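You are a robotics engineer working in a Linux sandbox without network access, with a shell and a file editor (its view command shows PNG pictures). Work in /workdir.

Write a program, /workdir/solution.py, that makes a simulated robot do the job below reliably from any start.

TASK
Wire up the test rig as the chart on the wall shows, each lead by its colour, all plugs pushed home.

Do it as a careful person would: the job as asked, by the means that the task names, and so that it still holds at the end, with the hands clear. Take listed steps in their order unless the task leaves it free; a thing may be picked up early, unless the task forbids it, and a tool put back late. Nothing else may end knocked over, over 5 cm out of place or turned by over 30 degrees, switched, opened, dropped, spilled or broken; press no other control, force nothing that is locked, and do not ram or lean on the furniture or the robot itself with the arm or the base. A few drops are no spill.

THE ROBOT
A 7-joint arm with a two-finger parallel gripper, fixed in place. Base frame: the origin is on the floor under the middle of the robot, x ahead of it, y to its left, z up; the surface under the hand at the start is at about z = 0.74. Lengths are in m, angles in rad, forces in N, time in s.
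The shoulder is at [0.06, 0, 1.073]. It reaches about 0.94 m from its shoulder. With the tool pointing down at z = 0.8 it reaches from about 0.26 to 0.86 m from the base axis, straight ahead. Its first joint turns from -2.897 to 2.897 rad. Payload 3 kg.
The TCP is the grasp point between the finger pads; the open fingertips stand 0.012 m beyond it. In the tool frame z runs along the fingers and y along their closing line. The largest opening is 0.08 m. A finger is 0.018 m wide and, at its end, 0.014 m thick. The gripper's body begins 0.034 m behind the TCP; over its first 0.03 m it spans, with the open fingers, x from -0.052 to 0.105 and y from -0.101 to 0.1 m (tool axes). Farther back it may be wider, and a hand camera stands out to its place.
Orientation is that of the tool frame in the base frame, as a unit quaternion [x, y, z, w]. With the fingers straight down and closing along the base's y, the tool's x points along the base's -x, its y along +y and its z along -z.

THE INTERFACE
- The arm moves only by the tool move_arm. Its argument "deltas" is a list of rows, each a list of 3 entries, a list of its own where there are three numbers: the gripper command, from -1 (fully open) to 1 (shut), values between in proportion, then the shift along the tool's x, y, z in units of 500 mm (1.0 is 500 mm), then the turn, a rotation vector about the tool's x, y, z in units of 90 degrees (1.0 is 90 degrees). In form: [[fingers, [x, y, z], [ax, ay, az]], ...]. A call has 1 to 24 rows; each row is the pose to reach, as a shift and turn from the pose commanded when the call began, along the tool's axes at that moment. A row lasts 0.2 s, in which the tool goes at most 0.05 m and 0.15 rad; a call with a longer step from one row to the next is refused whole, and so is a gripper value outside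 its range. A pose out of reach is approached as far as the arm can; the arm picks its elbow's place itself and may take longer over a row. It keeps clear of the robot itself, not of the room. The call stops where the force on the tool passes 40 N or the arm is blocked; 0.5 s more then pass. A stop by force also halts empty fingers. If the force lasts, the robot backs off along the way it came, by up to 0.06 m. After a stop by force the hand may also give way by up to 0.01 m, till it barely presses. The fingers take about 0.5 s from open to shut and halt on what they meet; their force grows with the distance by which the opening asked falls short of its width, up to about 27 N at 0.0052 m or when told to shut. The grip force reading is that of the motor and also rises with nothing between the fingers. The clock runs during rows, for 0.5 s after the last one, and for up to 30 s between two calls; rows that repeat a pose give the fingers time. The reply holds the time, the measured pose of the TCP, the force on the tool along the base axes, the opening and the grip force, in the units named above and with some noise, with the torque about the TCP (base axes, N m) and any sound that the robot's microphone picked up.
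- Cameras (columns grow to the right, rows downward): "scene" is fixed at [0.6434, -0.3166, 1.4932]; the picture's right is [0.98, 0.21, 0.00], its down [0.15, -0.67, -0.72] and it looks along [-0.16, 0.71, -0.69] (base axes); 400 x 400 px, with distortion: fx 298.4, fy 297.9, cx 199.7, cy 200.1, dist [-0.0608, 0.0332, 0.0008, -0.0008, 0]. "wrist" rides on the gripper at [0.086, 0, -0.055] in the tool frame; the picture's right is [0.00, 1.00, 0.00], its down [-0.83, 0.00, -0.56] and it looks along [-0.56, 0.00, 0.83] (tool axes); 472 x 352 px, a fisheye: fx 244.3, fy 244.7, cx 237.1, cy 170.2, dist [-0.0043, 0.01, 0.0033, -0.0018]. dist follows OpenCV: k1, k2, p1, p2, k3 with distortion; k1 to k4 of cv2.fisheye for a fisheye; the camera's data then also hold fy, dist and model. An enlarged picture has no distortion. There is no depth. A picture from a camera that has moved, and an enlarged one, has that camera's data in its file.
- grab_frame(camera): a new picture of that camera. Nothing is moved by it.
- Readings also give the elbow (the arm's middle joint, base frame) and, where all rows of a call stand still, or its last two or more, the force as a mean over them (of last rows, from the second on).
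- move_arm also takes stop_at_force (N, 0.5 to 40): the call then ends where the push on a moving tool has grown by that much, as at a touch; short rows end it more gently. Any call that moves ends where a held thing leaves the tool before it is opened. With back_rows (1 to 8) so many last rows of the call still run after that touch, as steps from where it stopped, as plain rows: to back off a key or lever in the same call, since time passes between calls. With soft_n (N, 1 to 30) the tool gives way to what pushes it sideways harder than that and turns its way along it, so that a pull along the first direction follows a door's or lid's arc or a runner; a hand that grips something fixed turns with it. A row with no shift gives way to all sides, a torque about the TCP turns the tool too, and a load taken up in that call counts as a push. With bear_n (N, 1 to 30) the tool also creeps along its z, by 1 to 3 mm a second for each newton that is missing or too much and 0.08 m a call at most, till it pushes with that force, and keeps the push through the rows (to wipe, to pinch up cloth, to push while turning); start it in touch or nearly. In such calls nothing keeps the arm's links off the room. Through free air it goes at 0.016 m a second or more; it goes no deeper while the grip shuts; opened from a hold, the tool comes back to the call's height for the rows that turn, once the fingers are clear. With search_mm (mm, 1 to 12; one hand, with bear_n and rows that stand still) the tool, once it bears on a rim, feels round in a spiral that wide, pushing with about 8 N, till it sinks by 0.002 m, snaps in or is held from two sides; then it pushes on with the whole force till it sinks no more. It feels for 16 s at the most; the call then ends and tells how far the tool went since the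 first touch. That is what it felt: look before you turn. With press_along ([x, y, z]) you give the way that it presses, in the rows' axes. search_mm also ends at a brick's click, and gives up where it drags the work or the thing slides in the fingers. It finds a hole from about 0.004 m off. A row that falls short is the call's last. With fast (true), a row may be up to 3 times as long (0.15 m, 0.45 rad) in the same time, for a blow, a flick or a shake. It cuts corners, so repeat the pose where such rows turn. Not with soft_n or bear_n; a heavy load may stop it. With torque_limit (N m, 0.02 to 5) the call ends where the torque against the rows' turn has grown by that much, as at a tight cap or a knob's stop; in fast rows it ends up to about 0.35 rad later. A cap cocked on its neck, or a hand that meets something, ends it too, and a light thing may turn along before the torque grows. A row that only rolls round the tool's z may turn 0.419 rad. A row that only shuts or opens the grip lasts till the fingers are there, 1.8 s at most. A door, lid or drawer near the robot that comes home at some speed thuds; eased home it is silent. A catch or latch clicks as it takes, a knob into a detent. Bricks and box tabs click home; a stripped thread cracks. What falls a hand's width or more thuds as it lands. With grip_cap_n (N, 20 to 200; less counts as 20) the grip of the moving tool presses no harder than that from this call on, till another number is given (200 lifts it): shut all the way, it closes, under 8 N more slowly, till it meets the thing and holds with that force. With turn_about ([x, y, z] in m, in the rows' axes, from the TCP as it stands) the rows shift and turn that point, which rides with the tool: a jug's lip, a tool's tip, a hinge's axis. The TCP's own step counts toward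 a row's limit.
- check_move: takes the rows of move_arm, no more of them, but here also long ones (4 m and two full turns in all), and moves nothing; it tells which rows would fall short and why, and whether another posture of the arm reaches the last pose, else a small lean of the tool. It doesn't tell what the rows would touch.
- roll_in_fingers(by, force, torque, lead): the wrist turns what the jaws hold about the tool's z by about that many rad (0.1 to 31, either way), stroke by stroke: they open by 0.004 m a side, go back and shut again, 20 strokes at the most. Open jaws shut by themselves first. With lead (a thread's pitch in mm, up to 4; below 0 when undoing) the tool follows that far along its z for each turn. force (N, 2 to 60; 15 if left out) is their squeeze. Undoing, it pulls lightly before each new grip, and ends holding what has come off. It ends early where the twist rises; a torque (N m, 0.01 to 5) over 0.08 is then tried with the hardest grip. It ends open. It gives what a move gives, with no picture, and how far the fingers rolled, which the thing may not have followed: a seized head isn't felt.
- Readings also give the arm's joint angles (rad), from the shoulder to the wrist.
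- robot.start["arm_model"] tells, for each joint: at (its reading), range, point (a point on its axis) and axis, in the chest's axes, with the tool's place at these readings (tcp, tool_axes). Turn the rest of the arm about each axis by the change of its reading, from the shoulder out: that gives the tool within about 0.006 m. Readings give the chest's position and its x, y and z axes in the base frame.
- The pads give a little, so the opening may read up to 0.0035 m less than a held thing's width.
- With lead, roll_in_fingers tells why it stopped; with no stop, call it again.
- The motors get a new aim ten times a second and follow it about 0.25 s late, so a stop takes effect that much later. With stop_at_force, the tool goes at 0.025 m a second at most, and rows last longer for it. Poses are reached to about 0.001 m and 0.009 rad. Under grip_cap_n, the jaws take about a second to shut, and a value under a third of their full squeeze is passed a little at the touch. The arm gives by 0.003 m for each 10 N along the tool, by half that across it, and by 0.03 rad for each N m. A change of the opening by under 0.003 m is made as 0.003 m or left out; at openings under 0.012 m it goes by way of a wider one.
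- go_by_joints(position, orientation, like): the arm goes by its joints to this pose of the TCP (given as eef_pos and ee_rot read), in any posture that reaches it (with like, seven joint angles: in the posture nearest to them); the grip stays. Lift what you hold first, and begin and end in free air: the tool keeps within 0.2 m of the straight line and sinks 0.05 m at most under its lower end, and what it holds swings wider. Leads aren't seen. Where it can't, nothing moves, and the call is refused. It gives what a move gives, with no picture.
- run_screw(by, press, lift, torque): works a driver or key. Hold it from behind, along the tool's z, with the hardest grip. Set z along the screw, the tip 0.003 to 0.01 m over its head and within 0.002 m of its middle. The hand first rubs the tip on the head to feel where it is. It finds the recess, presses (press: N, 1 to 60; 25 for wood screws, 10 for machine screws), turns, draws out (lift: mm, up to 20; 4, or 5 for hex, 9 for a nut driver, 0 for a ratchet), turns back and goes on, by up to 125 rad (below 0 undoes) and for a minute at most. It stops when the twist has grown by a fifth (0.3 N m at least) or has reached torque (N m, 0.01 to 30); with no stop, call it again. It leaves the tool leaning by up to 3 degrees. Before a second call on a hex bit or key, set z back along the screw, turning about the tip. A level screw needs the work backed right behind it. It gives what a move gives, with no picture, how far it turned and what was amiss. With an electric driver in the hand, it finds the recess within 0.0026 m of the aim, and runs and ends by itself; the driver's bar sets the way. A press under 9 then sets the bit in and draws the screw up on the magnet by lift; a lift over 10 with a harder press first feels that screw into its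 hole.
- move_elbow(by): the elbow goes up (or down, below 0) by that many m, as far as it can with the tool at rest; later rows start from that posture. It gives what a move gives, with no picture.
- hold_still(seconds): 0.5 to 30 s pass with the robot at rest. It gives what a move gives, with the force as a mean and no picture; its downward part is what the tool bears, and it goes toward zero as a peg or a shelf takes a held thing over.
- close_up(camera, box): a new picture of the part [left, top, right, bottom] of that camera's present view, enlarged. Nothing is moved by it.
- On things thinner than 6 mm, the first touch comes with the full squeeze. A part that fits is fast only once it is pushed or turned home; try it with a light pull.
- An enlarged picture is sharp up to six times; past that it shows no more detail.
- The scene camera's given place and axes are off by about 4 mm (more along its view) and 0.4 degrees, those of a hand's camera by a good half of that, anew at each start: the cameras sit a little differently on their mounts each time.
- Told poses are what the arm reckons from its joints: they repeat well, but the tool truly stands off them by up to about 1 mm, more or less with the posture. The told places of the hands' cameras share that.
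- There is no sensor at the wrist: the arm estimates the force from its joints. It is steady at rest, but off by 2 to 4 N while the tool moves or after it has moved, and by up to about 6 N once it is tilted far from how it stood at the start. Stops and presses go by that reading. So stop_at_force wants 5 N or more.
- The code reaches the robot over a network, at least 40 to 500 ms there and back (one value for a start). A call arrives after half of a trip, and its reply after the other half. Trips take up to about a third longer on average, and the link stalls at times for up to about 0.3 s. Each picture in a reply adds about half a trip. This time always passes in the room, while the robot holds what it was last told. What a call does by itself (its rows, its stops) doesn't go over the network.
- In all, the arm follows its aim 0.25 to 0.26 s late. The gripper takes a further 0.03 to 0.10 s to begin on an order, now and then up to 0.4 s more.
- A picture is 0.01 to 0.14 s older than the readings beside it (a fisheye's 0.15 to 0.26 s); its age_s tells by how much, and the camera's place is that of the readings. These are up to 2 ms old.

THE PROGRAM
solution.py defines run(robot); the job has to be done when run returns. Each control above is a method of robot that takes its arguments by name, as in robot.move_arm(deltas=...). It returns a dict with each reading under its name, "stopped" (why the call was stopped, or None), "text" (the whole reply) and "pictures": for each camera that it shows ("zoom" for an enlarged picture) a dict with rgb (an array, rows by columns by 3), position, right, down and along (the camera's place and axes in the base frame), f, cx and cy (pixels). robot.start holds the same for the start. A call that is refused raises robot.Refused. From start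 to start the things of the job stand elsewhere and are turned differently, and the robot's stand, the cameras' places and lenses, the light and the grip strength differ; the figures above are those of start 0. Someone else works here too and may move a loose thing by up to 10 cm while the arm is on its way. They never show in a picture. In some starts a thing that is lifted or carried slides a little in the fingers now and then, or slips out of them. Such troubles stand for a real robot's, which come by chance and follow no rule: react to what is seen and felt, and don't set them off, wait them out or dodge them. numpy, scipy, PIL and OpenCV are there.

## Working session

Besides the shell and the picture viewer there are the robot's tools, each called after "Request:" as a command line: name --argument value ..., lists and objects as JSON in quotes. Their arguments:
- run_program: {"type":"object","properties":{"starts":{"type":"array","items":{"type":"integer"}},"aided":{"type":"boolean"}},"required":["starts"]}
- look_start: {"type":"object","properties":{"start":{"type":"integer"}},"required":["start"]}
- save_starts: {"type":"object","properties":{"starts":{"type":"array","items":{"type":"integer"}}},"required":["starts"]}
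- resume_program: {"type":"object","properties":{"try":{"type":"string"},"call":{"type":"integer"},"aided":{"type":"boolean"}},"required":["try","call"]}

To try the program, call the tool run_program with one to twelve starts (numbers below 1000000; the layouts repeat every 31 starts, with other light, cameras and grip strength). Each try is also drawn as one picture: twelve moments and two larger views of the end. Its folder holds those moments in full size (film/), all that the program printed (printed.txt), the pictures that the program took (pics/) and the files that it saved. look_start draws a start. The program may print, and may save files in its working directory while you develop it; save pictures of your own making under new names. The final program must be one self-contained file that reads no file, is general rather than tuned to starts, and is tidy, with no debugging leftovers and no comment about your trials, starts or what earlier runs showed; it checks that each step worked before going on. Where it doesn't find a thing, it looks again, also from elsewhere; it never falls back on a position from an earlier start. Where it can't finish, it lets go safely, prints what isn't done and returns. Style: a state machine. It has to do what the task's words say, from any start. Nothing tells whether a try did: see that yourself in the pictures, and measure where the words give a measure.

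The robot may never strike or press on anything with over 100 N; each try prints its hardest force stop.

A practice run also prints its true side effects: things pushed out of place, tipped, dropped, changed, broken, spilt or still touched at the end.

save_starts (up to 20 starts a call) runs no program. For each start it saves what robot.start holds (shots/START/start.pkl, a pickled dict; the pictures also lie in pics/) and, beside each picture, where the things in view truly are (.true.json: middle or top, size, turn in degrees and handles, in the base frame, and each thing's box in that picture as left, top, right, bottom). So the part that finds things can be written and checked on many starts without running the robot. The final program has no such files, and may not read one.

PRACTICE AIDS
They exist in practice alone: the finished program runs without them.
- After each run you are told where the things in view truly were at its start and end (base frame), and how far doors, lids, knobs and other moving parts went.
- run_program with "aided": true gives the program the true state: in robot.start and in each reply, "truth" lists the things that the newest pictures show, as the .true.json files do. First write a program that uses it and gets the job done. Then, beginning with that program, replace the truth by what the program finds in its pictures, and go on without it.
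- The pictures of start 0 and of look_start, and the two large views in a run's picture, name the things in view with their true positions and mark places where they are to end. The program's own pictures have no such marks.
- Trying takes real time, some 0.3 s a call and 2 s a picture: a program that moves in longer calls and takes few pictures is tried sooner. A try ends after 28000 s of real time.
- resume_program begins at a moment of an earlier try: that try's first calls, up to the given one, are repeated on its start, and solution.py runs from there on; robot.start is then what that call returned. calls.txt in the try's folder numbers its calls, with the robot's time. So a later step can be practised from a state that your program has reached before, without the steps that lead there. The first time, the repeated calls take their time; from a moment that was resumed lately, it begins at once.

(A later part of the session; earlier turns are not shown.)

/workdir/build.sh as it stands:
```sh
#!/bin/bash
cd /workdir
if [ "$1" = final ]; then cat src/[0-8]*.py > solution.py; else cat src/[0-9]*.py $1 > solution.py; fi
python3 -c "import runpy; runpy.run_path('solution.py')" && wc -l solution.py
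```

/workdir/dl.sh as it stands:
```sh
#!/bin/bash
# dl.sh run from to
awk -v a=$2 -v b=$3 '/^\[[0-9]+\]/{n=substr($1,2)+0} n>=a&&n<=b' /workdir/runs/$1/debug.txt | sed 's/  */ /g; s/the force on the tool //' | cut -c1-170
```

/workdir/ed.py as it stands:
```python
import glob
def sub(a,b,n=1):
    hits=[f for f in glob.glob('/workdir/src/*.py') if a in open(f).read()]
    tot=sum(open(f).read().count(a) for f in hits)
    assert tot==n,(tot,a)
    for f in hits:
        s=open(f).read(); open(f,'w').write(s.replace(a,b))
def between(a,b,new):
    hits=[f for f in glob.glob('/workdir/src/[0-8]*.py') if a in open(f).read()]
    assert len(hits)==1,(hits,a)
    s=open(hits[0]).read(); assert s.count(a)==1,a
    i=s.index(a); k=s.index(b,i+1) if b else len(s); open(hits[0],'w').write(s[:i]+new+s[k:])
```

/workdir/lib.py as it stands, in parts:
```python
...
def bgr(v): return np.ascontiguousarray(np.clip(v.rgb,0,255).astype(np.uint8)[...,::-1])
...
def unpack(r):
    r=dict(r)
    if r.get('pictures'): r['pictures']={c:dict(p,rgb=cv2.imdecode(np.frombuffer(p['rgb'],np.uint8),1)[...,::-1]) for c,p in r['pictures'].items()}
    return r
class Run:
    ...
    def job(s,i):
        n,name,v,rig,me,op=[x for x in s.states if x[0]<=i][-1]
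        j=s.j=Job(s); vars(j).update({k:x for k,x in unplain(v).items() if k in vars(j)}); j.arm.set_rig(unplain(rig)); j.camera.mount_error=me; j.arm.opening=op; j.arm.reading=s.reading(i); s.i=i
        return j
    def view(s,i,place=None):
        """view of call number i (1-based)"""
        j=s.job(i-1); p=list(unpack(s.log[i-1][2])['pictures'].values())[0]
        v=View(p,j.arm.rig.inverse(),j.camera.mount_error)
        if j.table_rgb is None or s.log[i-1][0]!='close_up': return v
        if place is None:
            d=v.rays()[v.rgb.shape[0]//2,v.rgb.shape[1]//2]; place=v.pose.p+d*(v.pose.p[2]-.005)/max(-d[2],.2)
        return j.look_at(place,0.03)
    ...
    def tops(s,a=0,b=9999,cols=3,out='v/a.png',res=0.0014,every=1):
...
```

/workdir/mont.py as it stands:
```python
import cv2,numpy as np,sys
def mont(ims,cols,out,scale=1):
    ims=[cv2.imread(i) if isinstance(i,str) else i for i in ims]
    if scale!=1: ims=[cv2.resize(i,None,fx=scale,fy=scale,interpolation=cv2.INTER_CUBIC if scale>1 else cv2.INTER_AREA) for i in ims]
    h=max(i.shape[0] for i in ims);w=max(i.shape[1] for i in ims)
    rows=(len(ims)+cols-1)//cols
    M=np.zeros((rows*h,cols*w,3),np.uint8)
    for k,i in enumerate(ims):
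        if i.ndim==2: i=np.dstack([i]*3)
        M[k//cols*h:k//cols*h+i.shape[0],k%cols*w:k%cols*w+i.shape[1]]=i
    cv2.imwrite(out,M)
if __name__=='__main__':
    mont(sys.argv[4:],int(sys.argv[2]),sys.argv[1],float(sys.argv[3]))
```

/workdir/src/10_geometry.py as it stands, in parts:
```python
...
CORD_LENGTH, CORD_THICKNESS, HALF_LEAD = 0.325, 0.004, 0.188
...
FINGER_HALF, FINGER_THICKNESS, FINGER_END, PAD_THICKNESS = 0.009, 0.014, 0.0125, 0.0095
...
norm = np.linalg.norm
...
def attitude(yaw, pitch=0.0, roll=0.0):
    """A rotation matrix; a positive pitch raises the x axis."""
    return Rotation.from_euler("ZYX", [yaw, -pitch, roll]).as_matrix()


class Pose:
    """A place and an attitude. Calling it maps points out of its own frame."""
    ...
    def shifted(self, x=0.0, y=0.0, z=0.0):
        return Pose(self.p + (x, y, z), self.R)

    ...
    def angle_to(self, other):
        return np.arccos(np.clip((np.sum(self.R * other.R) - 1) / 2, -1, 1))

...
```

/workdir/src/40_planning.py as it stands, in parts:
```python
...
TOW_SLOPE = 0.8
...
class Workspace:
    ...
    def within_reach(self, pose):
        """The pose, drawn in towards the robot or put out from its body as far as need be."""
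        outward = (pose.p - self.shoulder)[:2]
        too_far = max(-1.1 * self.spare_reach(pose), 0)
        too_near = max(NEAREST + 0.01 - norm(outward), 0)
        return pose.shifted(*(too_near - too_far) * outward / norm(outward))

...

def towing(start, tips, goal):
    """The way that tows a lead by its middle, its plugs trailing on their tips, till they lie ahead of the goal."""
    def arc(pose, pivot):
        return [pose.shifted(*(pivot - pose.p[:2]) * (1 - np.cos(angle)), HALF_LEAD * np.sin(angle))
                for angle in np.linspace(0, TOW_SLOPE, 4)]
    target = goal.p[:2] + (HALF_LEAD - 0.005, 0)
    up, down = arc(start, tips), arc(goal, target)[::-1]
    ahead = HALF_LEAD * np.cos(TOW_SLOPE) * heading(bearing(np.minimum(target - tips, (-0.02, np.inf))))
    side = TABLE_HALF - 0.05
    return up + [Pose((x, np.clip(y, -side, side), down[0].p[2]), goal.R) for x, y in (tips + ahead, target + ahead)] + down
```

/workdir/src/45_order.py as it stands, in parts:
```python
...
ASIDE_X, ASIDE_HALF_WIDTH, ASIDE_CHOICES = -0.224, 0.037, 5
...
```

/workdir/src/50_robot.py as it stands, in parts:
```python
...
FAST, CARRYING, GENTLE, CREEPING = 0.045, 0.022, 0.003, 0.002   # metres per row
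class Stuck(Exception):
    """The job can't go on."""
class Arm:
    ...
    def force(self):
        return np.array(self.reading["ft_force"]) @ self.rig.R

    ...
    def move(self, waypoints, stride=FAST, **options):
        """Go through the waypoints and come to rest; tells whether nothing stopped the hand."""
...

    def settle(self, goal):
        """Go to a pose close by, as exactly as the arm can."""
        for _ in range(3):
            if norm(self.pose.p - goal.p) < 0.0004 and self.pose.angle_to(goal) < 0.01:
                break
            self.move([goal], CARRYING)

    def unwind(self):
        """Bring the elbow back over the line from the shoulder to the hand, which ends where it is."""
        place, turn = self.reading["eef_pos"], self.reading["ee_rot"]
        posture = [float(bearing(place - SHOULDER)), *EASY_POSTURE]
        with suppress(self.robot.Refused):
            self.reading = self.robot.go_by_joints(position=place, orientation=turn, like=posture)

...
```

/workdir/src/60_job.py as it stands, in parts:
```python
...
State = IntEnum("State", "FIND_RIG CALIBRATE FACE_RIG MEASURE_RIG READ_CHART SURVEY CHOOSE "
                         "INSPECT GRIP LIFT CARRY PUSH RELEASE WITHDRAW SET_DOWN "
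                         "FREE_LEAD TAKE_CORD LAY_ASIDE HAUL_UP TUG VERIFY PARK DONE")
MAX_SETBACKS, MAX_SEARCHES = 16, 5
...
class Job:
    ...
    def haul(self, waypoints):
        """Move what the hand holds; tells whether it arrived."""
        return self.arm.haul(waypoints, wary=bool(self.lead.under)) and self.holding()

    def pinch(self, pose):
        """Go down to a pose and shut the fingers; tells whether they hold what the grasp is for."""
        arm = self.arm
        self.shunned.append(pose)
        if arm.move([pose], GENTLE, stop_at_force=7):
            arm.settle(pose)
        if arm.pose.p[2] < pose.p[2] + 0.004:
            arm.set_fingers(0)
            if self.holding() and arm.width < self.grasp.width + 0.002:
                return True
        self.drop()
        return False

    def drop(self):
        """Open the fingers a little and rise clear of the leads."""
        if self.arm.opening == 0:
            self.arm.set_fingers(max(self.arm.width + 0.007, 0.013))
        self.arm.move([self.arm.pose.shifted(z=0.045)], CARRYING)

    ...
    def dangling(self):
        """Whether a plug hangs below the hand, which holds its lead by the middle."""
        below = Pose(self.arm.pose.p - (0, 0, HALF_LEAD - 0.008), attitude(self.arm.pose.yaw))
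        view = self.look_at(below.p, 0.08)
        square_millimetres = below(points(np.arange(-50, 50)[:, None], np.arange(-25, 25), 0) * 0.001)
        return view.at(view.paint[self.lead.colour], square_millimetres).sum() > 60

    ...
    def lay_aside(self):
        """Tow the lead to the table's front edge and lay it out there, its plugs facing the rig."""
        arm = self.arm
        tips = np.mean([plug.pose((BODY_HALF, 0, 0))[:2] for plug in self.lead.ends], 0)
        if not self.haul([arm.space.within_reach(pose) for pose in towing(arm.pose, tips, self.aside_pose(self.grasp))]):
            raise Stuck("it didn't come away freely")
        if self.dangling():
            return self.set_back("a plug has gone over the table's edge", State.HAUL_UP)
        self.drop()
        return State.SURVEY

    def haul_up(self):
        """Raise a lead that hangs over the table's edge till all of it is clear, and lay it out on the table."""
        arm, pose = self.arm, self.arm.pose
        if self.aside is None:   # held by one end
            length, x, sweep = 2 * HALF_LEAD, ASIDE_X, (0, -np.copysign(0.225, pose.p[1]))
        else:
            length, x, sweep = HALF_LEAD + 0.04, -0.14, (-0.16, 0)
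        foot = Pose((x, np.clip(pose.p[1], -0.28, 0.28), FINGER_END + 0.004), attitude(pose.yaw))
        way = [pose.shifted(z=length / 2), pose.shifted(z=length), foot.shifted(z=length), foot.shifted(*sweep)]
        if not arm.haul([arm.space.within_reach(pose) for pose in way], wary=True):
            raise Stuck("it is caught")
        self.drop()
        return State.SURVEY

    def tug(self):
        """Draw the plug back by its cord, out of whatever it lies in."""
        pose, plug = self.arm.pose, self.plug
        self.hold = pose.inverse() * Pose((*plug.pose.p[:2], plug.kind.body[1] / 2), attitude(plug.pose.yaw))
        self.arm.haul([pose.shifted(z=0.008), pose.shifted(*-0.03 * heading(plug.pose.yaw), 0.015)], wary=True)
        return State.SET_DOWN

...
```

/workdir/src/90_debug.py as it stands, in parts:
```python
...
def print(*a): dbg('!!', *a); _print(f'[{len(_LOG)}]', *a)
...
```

Request:
resume_program --try "028_start85" --call 285

```text
start 85: the program ran to its end; ended at 1051 s after 392 calls; force stops 1, the hardest at 55 N; side effects: none; picture: runs/031_start85/film.png
truly, at the start (base frame, m): green lead middle [0.118, 0.394, 0.742]; green plug middle [0.148, 0.499, 0.746], turned -28.0 degrees; green plug middle [0.195, 0.47, 0.745], turned -32.0 degrees; purple lead middle [0.137, 0.485, 0.742]; purple plug middle [0.213, 0.56, 0.745], turned -59.0 degrees; purple plug middle [0.24, 0.516, 0.745], turned -59.0 degrees; orange lead middle [0.298, 0.452, 0.742]; orange plug middle [0.375, 0.527, 0.745], turned -60.0 degrees; orange plug middle [0.401, 0.481, 0.745], turned -60.0 degrees; red lead middle [0.373, 0.299, 0.744]; red plug middle [0.388, 0.408, 0.745], turned -20.0 degrees; red plug middle [0.414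, 0.388, 0.746], turned -6.0 degrees; yellow lead middle [0.448, 0.3, 0.744]; yellow plug middle [0.52, 0.377, 0.745], turned -59.0 degrees; yellow plug middle [0.55, 0.335, 0.745], turned -58.0 degrees; blue lead middle [0.516, 0.206, 0.742]
truly, at the end (base frame, m): green lead middle [0.284, 0.513, 0.753]; green plug middle [0.303, 0.635, 0.763], turned -44.0 degrees; green plug middle [0.401, 0.535, 0.763], turned -46.0 degrees; purple lead middle [0.177, 0.614, 0.751]; purple plug middle [0.229, 0.708, 0.763], turned -45.0 degrees; purple plug middle [0.274, 0.663, 0.763], turned -45.0 degrees; orange lead middle [0.435, 0.361, 0.752]; orange plug middle [0.457, 0.479, 0.763], turned -45.0 degrees; orange plug middle [0.554, 0.382, 0.763], turned -45.0 degrees; red lead middle [0.313, 0.489, 0.766]; red plug middle [0.429, 0.507, 0.763], turned 135.0 degrees; red plug middle [0.351, 0.585, 0.763], turned 135.0 degrees; yellow lead middle [0.469, 0.325, 0.751]; yellow plug middle [0.506, 0.43, 0.763], turned -45.0 degrees; yellow plug middle [0.582, 0.354, 0.763], turned -46.0 degrees; blue lead middle [0.623, 0.171, 0.752]
[4] red lead: a plug has gone over the table's edge
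[183] red lead: it didn't come away freely
[204] red lead: it didn't come away freely
[240] red lead: the plug didn't come up in good order
[392] All plugs are home.
t=1050 real=935 cpu=39 calls=392
```

```bash
cd /workdir; grep -n "dangle\|!!" runs/031_start85/debug.txt; ./dl.sh 031_start85 160 260 | grep -v " fit \| hold " | cut -c1-220 | head -70; rm -f v/a.png; python3 - <<'E'
from lib import *
r=Run('031_start85'); r.start['pictures']=unpack(r.log[0][2])['pictures']; r.tops(0,330,3,'v/a.png',0.0017)
E
```

```text
2:   dangle red 4 116
3:!! red lead: a plug has gone over the table's edge
12:   dangle orange 25 0
19:   dangle green 42 0
72:   dangle orange 112 0
127:!! red lead: it didn't come away freely
136:!! red lead: it didn't come away freely
143:   dangle orange 218 0
156:!! red lead: the plug didn't come up in good order
165:   dangle red 258 0
272:!! All plugs are home.
[162] t=709 release
[165] t=712 survey
[169] t=715 choose
 -> red [-82.8 10.2 5.5] [-104. 0.1 -0. ] m=0.81 socket 3 aside 0.10837687101663958 under {'green'} []
[169] t=715 take_cord
 mv 173 [-130.3 145.7 16.5] [7.8 0.3 0.1] F [ 2.9 -0.4 2.1] w 0.014 stopped in row 11: changed by as much as was ask []
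 cord grasp [-131. 145.6 13.6] [7.7 0. 0. ] cost 27 w 0.0028
[174] t=726 lay_aside
 mv 177 [-127.2 131.4 84.6] [ 7.7 0.9 -0. ] F [ 8.6 -0.6 -3.4] w 0.0024 stopped in row 2: changed by as much as was aske []
 mv 178 [-125.7 128.6 89.3] [7.9 1. 0.2] F [ 8.1 -0.5 -4. ] w 0.0024 stopped in row 1: changed by as much as was aske []
!! red lead: it didn't come away freely
[183] t=744 survey
[187] t=746 choose
 -> red [-82.8 13.4 5.5] [-104.8 0.1 -0.1] m=0.82 socket 3 aside 0.11152132890578428 under {'green'} []
[187] t=746 take_cord
 cord grasp [-140. 148. 13.6] [9.8 0. 0. ] cost 23 w 0.0035
[195] t=761 lay_aside
 mv 198 [-135.1 134.6 79.8] [9.5 0. 0.3] F [ 6.6 -0.2 -4.4] w 0.0035 stopped in row 2: changed by as much as was aske []
 mv 199 [-133.7 131.2 86.1] [9.4 0. 0.3] F [ 8.2 -1.8 -6.1] w 0.0035 stopped in row 2: changed by as much as was aske []
!! red lead: it didn't come away freely
[204] t=779 survey
[208] t=781 choose
 -> orange [-209.1 -14.2 5.5] [-5. 0.1 0.1] m=0.72 socket 6 aside -0.03837549969104717 under set() []
[208] t=781 take_cord
 cord grasp [-373.9 -42.1 -2.5] [-82.3 0. 0. ] cost 1 w 0.0032
[216] t=797 lay_aside
 dangle orange 218 0
[220] t=806 survey
[224] t=809 choose
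 -> red [-81.7 13.3 9.6] [-114.2 3.1 -12. ] m=0.81 socket 3 aside None under {'green'} []
[224] t=809 inspect
 plug red [-81.3 16.4 8.3] [-113.9 -0.5 -20.5] m=0.95
[230] t=819 grip
[237] t=830 lift
!! red lead: the plug didn't come up in good order
[240] t=833 set_down
[246] t=846 survey
[250] t=848 choose
 -> red [-76.4 60.3 5.5] [-20.2 0.1 -0. ] m=0.90 socket 3 aside 0.11376478139768949 under set() []
[250] t=848 take_cord
 cord grasp [-202. 149.5 13.6] [22.7 0. 0. ] cost 0 w 0.0032
[255] t=860 lay_aside
 dangle red 258 0
[260] t=873 survey
```

View /workdir/v/a.png

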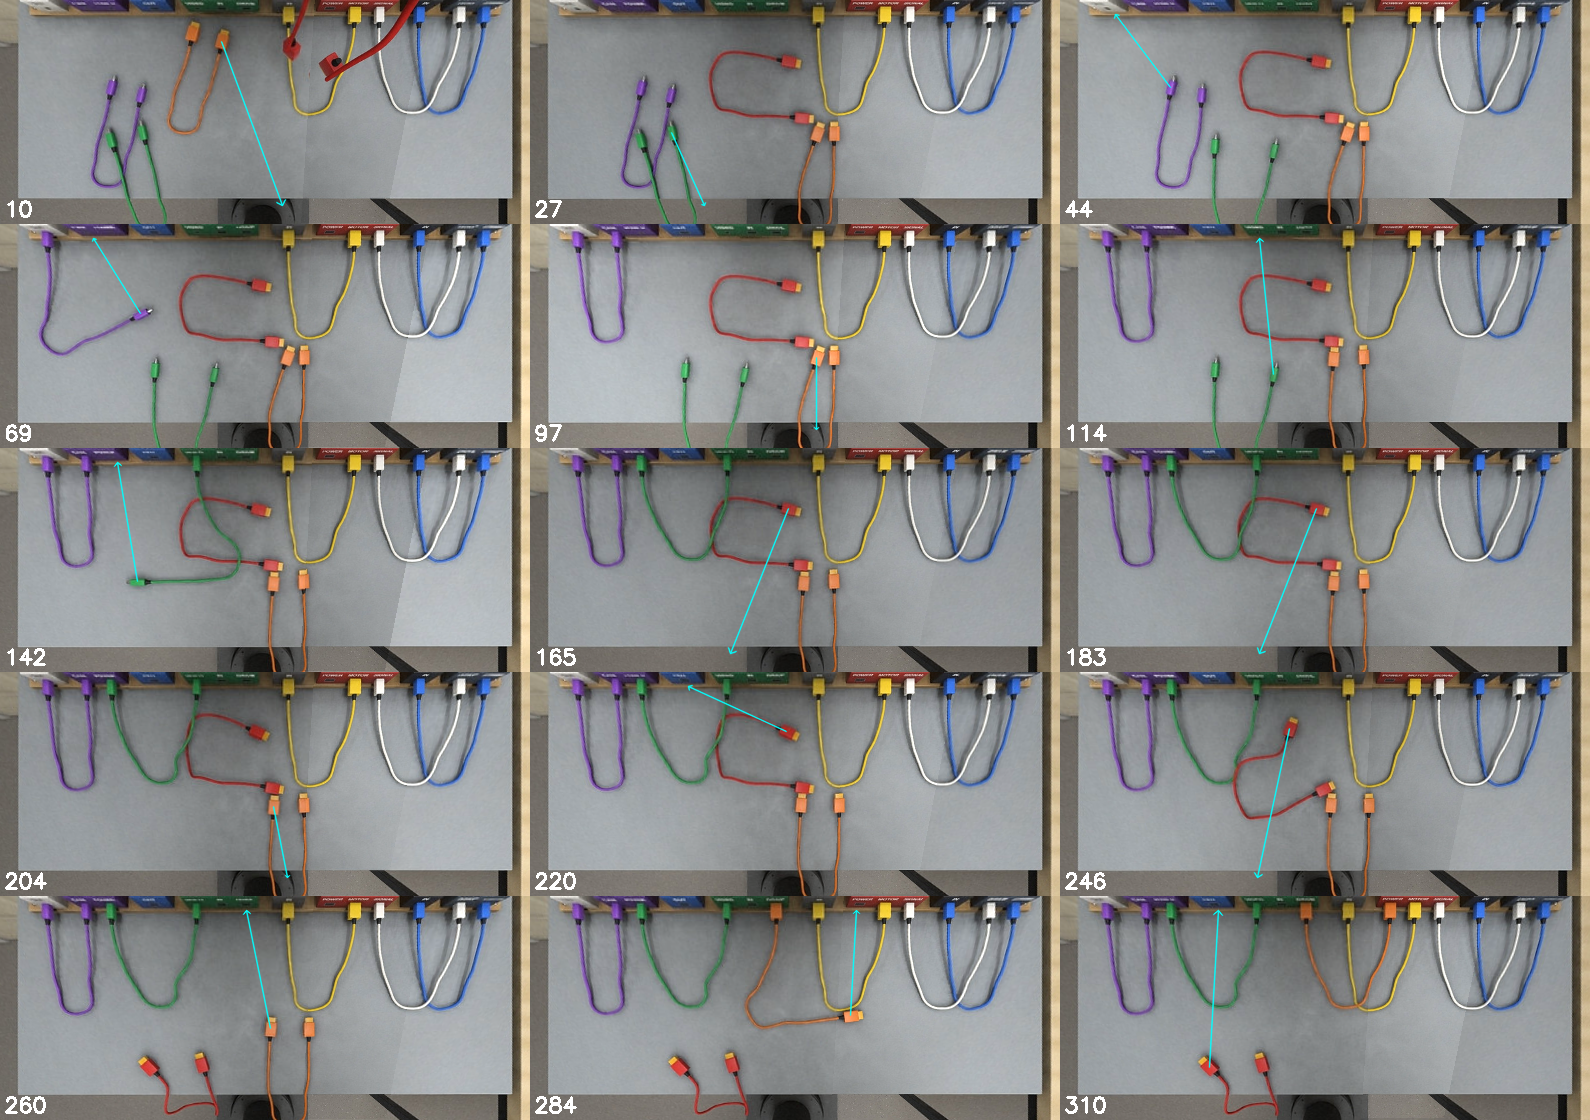

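```bash
cd /workdir && head -20 runs/031_start85/debug.txt | cut -c1-200; grep -n "mv " runs/031_start85/debug.txt | grep -i "stopped\|thud\|pop" | cut -c1-200; ./dl.sh 031_start85 310 365 | grep "mv\|push" | cut -c1-200; grep -n "stopped" runs/028_start85/debug.txt | cut -c1-200 | head -5; rm -f v/a.png; python3 - <<'E'
from lib import *
r=Run('031_start85'); r.start['pictures']=unpack(r.log[0][2])['pictures']; j=r.job(2)
for i in range(1,24):
    n,kw,x=r.log[i]
    if n!='move_arm': continue
    j.arm.reading=x; p=j.arm.pose
    print(i+1,len(kw['deltas']),p.p,np.degrees([p.yaw,p.pitch,p.roll]).round(),j.arm.force.round(1),x['grip_width'],x['stopped'],[l[:100] for l in x['text'].splitlines() if 'short' in l or 'heard' in l])
ims=[cv2.resize(bgr(r.view(i)),(380,380)) for i in range(1,27) if r.log[i-1][0] in('close_up','grab_frame')]
mont(ims,4,'v/a.png')
E
```

```text
[1] t=424 lay_aside
   dangle red 4 116
!! red lead: a plug has gone over the table's edge
[4] t=430 haul_up
[10] t=467 survey
[14] t=470 choose
   -> orange [-49.9  73.7   5.5] [-15.1   0.1  -0. ] m=0.79 socket 8 aside -0.03102711226490576 under set() [('red', 0.5), ('red', 0.49)]
[14] t=470 take_cord
     mv 22 [-204.4  147.9   15.6] [80.  -0.3  0.4] F [-5.9 -4.  27.4] w 0.0032 stopped in row 1: the force on the tool passed its limit at 55 N (the  []
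   cord grasp [-204.3  147.    13.6] [80.  0.  0.] cost 1 w 0.0032
[22] t=488 lay_aside
   dangle orange 25 0
[27] t=500 survey
[31] t=504 choose
   -> green [-205.7  209.1    5.5] [15.1  0.   0. ] m=0.90 socket 4 aside 0.15330762178666435 under set() []
[31] t=504 take_cord
   cord grasp [-376.2  190.6   -3.2] [94.8  0.   0. ] cost 4 w 0.0032
[39] t=521 lay_aside
   dangle green 42 0
[44] t=533 survey
9:     mv 22 [-204.4  147.9   15.6] [80.  -0.3  0.4] F [-5.9 -4.  27.4] w 0.0032 stopped in row 1: the force on the tool passed its limit at 55 N (the  []
122:     mv 173 [-130.3  145.7   16.5] [7.8 0.3 0.1] F [ 2.9 -0.4  2.1] w 0.014 stopped in row 11: the force on the tool changed by as much as was ask []
125:     mv 177 [-127.2  131.4   84.6] [ 7.7  0.9 -0. ] F [ 8.6 -0.6 -3.4] w 0.0024 stopped in row 2: the force on the tool changed by as much as was aske []
126:     mv 178 [-125.7  128.6   89.3] [7.9 1.  0.2] F [ 8.1 -0.5 -4. ] w 0.0024 stopped in row 1: the force on the tool changed by as much as was aske []
134:     mv 198 [-135.1  134.6   79.8] [9.5 0.  0.3] F [ 6.6 -0.2 -4.4] w 0.0035 stopped in row 2: the force on the tool changed by as much as was aske []
135:     mv 199 [-133.7  131.2   86.1] [9.4 0.  0.3] F [ 8.2 -1.8 -6.1] w 0.0035 stopped in row 2: the force on the tool changed by as much as was aske []
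[334] t=978 push
 mv 335 [-13.6 181.5 32.1] [ 0.3 -0.4 -0.1] F [-16.9 -2. 4.4] w 0.0171 ['heard: snap']
 mv 336 [-13.5 181.5 32.1] [ 0.1 -0.6 0.1] F [-21.6 -2.3 6.1] w 0.0171 []
 mv 337 [-13.6 181.5 32. ] [ 0.1 -0.2 0.2] F [-6.3 0.2 1.1] w 0.0171 []
[356] t=1012 push
 mv 357 [-16.9 71.4 29.7] [-0. 7.3 -0.2] F [-12.1 0.6 1.3] w 0.0175 ['heard: snap']
 mv 358 [-16.9 71.5 29.7] [-0.1 7.4 -0.2] F [-15.7 -0.7 2.1] w 0.0175 []
 mv 359 [-16.8 71.6 29.6] [-0. 7.4 -0.2] F [-21.8 -0.7 3.9] w 0.0175 []
 mv 360 [-16.9 71.5 29.6] [-0. 7.5 -0.1] F [-6.2 0.8 -0.9] w 0.0175 []
2 4 [-0.3742  0.057   0.0659] [-89.   4. -12.] [-0.3  0.4 -0.5] 0.0028 None []
3 4 [-0.3798  0.0568  0.0166] [-90.   3.  -9.] [ 0.5 -0.4 -0.7] 0.0028 None []
5 7 [-0.3803  0.0566  0.1308] [-90.   5. -14.] [-0.8  0.3 -2.1] 0.0028 None []
6 7 [-0.3798  0.0571  0.2445] [-90.   3.  -9.] [-0.6  0.3 -0.4] 0.0028 None []
7 12 [-0.1392  0.058   0.2451] [-90.  -0.   0.] [0.4 0.5 0.7] 0.0028 None []
8 14 [-0.3013  0.0575  0.0175] [-90.  -0.  -0.] [0.8 0.1 0.4] 0.0028 None []
9 1 [-0.3011  0.0575  0.0176] [-90.  -0.  -0.] [0.8 0.1 0.4] 0.0126 None []
10 4 [-0.3007  0.0578  0.062 ] [-90.  -0.  -0.] [0.4 0.2 0.8] 0.0126 None []
11 14 [-0.1042 -0.0016  0.3016] [ -0. -17.   0.] [0.8 1.2 0.2] 0.0801 None []
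15 7 [-0.1454  0.1455  0.1292] [  0. -12.  -0.] [0.3 0.8 1. ] 0.0801 None []
17 14 [-0.2048  0.147   0.0437] [80. -0. -0.] [ 0.4 -0.3  1. ] 0.014 None []
18 12 [-0.2035  0.1471  0.0164] [80.  0.  0.] [-1.7 -1.1  5.8] 0.014 None []
19 2 [-0.2035  0.1471  0.0162] [80.  0.  0.] [-1.6 -2.3 10.9] 0.014 None []
20 2 [-0.2037  0.1473  0.0161] [80. -0. -0.] [-0.3  0.  15.8] 0.014 None []
21 2 [-0.2035  0.1473  0.0159] [80.  0.  0.] [-2.3 -1.7 23.7] 0.0143 None []
22 1 [-0.2044  0.1479  0.0156] [80. -0.  0.] [-5.9 -4.  27.4] 0.0032 stopped in row 1: the force on the tool passed its limit at 55 N (the readings are from after the stop); the commanded pose is now the measured one []
23 24 [-0.27   -0.1034  0.1498] [90.  0. -0.] [-0.9  1.2  0.6] 0.0028 None []
24 16 [-0.3666 -0.0318  0.0165] [90. -0.  9.] [ 1.6  1.1 -0.1] 0.0028 None []Traceback (most recent call last):
  File "<stdin>", line 8, in <module>
  File "/workdir/lib.py", line 51, in view
    j=s.job(i-1); p=list(unpack(s.log[i-1][2])['pictures'].values())[0]
  File "/workdir/lib.py", line 46, in job
    n,name,v,rig,me,op=[x for x in s.states if x[0]<=i][-1]
                       ~~~~~~~~~~~~~~~~~~~~~~~~~~~~~~~~^^^^
IndexError: list index out of range
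```

View /workdir/v/a.png

```text
The path /workdir/v/a.png does not exist. Please provide a valid path.
```

```bash
cd /workdir && python3 - <<'E'
from lib import *
r=Run('031_start85'); r.start['pictures']=unpack(r.log[0][2])['pictures']; j=r.job(2)
ims=[cv2.resize(bgr(r.view(i)),(380,380)) for i in range(2,30) if r.log[i-1][0] in('close_up','grab_frame')]
mont(ims,4,'v/a.png')
E
grep -rn -i "keyed\|upside\|flip" NOTES* notes* 2>/dev/null | head; ls; ls shots/0* 2>/dev/null | head
```

```text
build.sh
dev.py
dl.sh
ed.py
ends.py
exp
lib.py
mkres.py
mont.py
old
pics
posture.py
pushes.py
runs
shots
solution.py
src
start0
t1.py
t10.py
t11.py
t12.py
t13.py
t14.py
t15.py
t2.py
t3.py
t4.py
t5.py
t6.py
t7.py
t8.py
t9.py
torq.py
v
pics
start.pkl
```

View /workdir/v/a.png

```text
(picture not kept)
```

```bash
cd /workdir && python3 - <<'E'
from ed import *
between("def towing(start, tips, goal):","    target = goal.p",'''def arc(pose, pivot):
    """The way that raises a lead's middle to towing height, its plugs staying at the pivot and its cord taut."""
    return [pose.shifted(*(pivot - pose.p[:2]) * (1 - np.cos(angle)), HALF_LEAD * np.sin(angle))
            for angle in np.linspace(0, TOW_SLOPE, 4)]


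def towing(start, tips, goal):
    """The way that tows a lead by its middle, its plugs trailing on their tips, till they lie ahead of the goal."""
''')
sub('''edge", State.HAUL_UP)''','''edge", State.LAY_AGAIN)''')
sub("LAY_ASIDE HAUL_UP","LAY_ASIDE LAY_AGAIN HAUL_UP")
between("    def haul_up(self):","    def tug(self)",'''    def lay_again(self):
        """Raise the lead by its middle till both plugs hang clear, and lay it out a little farther from the edge."""
        arm = self.arm
        pose = Pose(arm.pose.p, attitude(arm.pose.yaw))
        over = pose.shifted(x=HALF_LEAD + 0.04)
        way = [pose.shifted(z=0.12), pose.shifted(z=0.23), over.shifted(z=0.23), over.shifted(z=HALF_LEAD - 0.01),
               *arc(pose.shifted(x=0.02), over.p[:2])[::-1]]
        if not arm.haul([arm.space.within_reach(pose) for pose in way], wary=True) or self.dangling():
            raise Stuck("it doesn't stay on the table")
        self.drop()
        return State.SURVEY

    def haul_up(self):
        """Raise a lead that hangs over the table's edge by its end till all of it is clear, and lay it along the table."""
        arm, length = self.arm, 2 * HALF_LEAD
        pose, inward = arm.pose, -np.copysign(1, arm.pose.p[1])
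        foot = Pose((ASIDE_X, np.clip(pose.p[1], -0.28, 0.28), FINGER_END + 0.004), attitude(pose.yaw))
        way = [pose.shifted(z=length / 2), pose.shifted(z=length), foot.shifted(z=length), foot.shifted(y=0.6 * inward * length)]
        if not arm.haul([arm.space.within_reach(pose) for pose in way], wary=True):
            raise Stuck("it is caught")
        self.drop()
        return State.SURVEY

''')
sub("np.arange(-50, 50)[:, None], np.arange(-25, 25)","np.arange(-60, 58)[:, None], np.arange(-25, 25)")
between("    def settle(self, goal):","    def unwind",'''    def settle(self, goal):
        """Go to a pose close by, as exactly as the arm can without pressing on anything."""
        free = self.force
        for _ in range(3):
            if (norm(self.pose.p - goal.p) < 0.0004 and self.pose.angle_to(goal) < 0.01) or norm(self.force - free) > 5:
                break
            self.move([goal], CARRYING)

''')
sub('''        arm = self.arm
        self.shunned.append(pose)
        if arm.move([pose], GENTLE, stop_at_force=7):
''','''        arm, free = self.arm, self.arm.force[2]
        self.shunned.append(pose)
        if arm.move([pose], GENTLE, stop_at_force=7) and arm.force[2] < free + 4:
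''')
E
./build.sh exp/res.py; grep -h "^   ->" runs/02[1-8]_*/debug.txt runs/030*/debug.txt | grep -o "\[('.*" | grep -E "\('([a-z]+)'.*\('\1'" | head; python3 - <<'E'
from lib import *
# how often would the new guards skip a settle in free air?
dz=[];df=[]
for d in sorted(glob.glob('runs/030_*')+glob.glob('runs/028_*')+glob.glob('runs/027_*')):
    r=Run(d[5:]); prev=None
    for i,(n,kw,x) in enumerate(r.log):
        if n!='move_arm': continue
        if kw.get('stop_at_force')==7 and not x['stopped'] and kw['deltas'][0][0]<1: dz.append(x['ft_force'][2]-prev['ft_force'][2])
        st=[s for s in r.states if s[0]<=i][-1][1]
        if st=='carry' and len(kw['deltas'])<=2 and 'stop_at_force' not in kw: df.append(norm(np.subtract(x['ft_force'],prev['ft_force'])))
        prev=x
print(len(dz),np.percentile(dz,[50,90,99,100]),len(df),np.percentile(df,[50,90,99,100]))
E
```

```text
1791 solution.py
[('white', 0.55), ('white', 0.54)]
[('white', 0.61), ('white', 0.6)]
[('white', 0.62), ('white', 0.62)]
[('white', 0.62), ('white', 0.6)]
[('white', 0.59), ('white', 0.59)]
[('white', 0.57), ('white', 0.53)]
[('orange', 0.59), ('white', 0.59), ('white', 0.56)]
[('white', 0.58), ('white', 0.53)]
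[('white', 0.61), ('white', 0.58)]
[('blue', 0.59), ('blue', 0.5)]
331 [0.3 1.6 2.8 5.4] 638 [1.2247 2.4452 3.5804 4.7424]
```

Request:
resume_program --try "028_start85" --call 285

```text
start 85: the program ran to its end; ended at 840 s after 282 calls; force stops 0; side effects: none; picture: runs/032_start85/film.png
truly, at the start (base frame, m): green lead middle [0.118, 0.394, 0.742]; green plug middle [0.148, 0.499, 0.746], turned -28.0 degrees; green plug middle [0.195, 0.47, 0.745], turned -32.0 degrees; purple lead middle [0.137, 0.485, 0.742]; purple plug middle [0.213, 0.56, 0.745], turned -59.0 degrees; purple plug middle [0.24, 0.516, 0.745], turned -59.0 degrees; orange lead middle [0.298, 0.452, 0.742]; orange plug middle [0.375, 0.527, 0.745], turned -60.0 degrees; orange plug middle [0.401, 0.481, 0.745], turned -60.0 degrees; red lead middle [0.373, 0.299, 0.744]; red plug middle [0.388, 0.408, 0.745], turned -20.0 degrees; red plug middle [0.414, 0.388, 0.746], turned -6.0 degrees; yellow lead middle [0.448, 0.3, 0.744]; yellow plug middle [0.52, 0.377, 0.745], turned -59.0 degrees; yellow plug middle [0.55, 0.335, 0.745], turned -58.0 degrees; blue lead middle [0.516, 0.206, 0.742]
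truly, at the end (base frame, m): green lead middle [0.281, 0.515, 0.753]; green plug middle [0.302, 0.635, 0.763], turned -45.0 degrees; green plug middle [0.401, 0.536, 0.763], turned -45.0 degrees; purple lead middle [0.177, 0.614, 0.752]; purple plug middle [0.229, 0.708, 0.763], turned -45.0 degrees; purple plug middle [0.274, 0.663, 0.763], turned -45.0 degrees; orange lead middle [0.436, 0.36, 0.753]; orange plug middle [0.457, 0.479, 0.763], turned -45.0 degrees; orange plug middle [0.554, 0.382, 0.763], turned -45.0 degrees; red lead middle [0.318, 0.476, 0.751]; red plug middle [0.351, 0.585, 0.763], turned -45.0 degrees; red plug middle [0.429, 0.507, 0.763], turned -45.0 degrees; yellow lead middle [0.468, 0.326, 0.751]; yellow plug middle [0.506, 0.43, 0.763], turned -45.0 degrees; yellow plug middle [0.582, 0.354, 0.763], turned -46.0 degrees; blue lead middle [0.623, 0.171, 0.752]
[4] red lead: a plug has gone over the table's edge
[282] All plugs are home.
t=840 real=569 cpu=22 calls=282
```

```bash
cd /workdir; grep -n "dangle\|!!" runs/032_start85/debug.txt; rm -f v/a.png; python3 - <<'E'
from lib import *
r=Run('032_start85'); r.start['pictures']=unpack(r.log[0][2])['pictures']; r.tops(0,60,3,'v/a.png',0.0017)
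E
./build.sh final; python3 -m pyflakes solution.py 2>&1 | head; awk 'length>132' solution.py | wc -l; grep -n -i "start [0-9]\|trial\|debug\|dbg\|open(" solution.py; sed -n '/def report/,/def read_chart(self)/p' solution.py
```

```text
2:   dangle red 4 120
3:!! red lead: a plug has gone over the table's edge
5:   dangle red 13 0
101:   dangle green 145 0
210:!! All plugs are home.
1679 solution.py
python3.13: No module named pyflakes
1
    def report(self):
        missing = [f"{colour} plug into socket {SOCKETS.index(socket) + 1} from the left"
                   for socket, colour in self.wiring.items() if socket not in self.seated]
        if not self.wiring:
            print("Not done: no lead is plugged in.")
        elif missing:
            print("Not done: " + "; ".join(missing) + ".")
        else:
            print("All plugs are home.")

    # ------------------------------------------------------------ states

    def find_rig(self):
        """Find the rig roughly with either camera, turning the hand to look round."""
        start = self.arm.pose
        for turn in (0.7, -0.7, 1.4, 0):
            scene = View(self.robot.grab_frame(camera="scene")["pictures"]["scene"])
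            rig = find_rig(scene) or find_rig(self.camera.whole())
            if rig:
                self.arm.set_rig(rig)
                return State.CALIBRATE
            self.arm.move([Pose(start.p, attitude(start.yaw + turn))])
        raise Stuck("the rig isn't to be seen")

    def calibrate(self):
        """Learn the table's colour, and from the fingers how the hand camera sits on its mount."""
        errors, colours = [], []
        for y, opening in ((0.0, 0.06), (0.0, 0.045), (0.1, 0.05), (-0.1, 0.035), (0.2, 0.07), (-0.2, 0.055)):
            self.look_from((-0.3, y, 0.22))
            self.arm.set_fingers(opening)
            view = self.camera.whole()
            table = points(np.linspace(-0.3, -0.03, 30)[:, None], y + np.linspace(-0.2, 0.2, 40), 0)
            colours.append(np.median(view.at(view.rgb, table)[view.shows(table)], 0))
            view = self.camera.close_up(self.arm.pose.p, opening / 2 + 0.022)
            view.pose = self.arm.pose.inverse() * view.pose
            error = find_mount_error(view, self.arm.width)
            if error is None:
                continue
            errors.append(error)
            alike = [other for other in errors if norm(other - error) < 0.0012]
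            if len(alike) > 1:
                self.camera.mount_error, self.table_rgb = np.mean(alike, 0), np.mean(colours, 0)
                return State.FACE_RIG
        raise Stuck("the hand camera doesn't show the fingers")

    def face_rig(self):
        """Find the rig again from straight in front, where no unit hides another."""
        for y in (0, 0.08, -0.08):
            self.look_from((-0.26, y + 0.03 * self.searches, 0.3), pitch=0.15)
            view = self.camera.whole()
            view.pose = self.arm.rig * view.pose
            rig = find_rig(view)
            if rig:
                self.arm.set_rig(rig)
                return State.MEASURE_RIG
        raise Stuck("the rig isn't to be seen from in front")

    def measure_rig(self):
        """Sight the sockets from close by and fit the rig's pose to them."""
        rig, views = self.arm.rig, []
        self.arm.opening = MAX_OPENING
        for index, aside in ((1, 0), (3, 0), (5, 0.06), (6, -0.06), (7, -0.04), (9, 0.03), (11, 0), (12, 0)):
            y = SOCKETS[index].y
            self.look_from((-0.16, y + aside, 0.14), pitch=0.3)
            view = self.camera.close_up((0, y, SOCKET_HEIGHT), 0.06)
            views.append((y, view, rig * view.pose))
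        for doubt in (0.015, 0.0035):
            sightings = []
            for y, view, in_base in views:
                view.pose = rig.inverse() * in_base
                places = {socket: find_socket(view, socket, doubt) for socket in SOCKETS if abs(socket.y - y) < 0.045}
                sightings += [(socket, in_base.p, rig(place)) for socket, place in places.items() if place is not None]
            rig, agreeing = fit_rig(rig, sightings) if sightings else (rig, ())
        if len(agreeing) >= 7:
            self.arm.set_rig(rig)
            self.searches = 0
            return State.READ_CHART
        self.searches += 1
        if self.searches > 2:
            raise Stuck("the sockets aren't to be seen")
        return State.FACE_RIG

    def read_chart(self):
```

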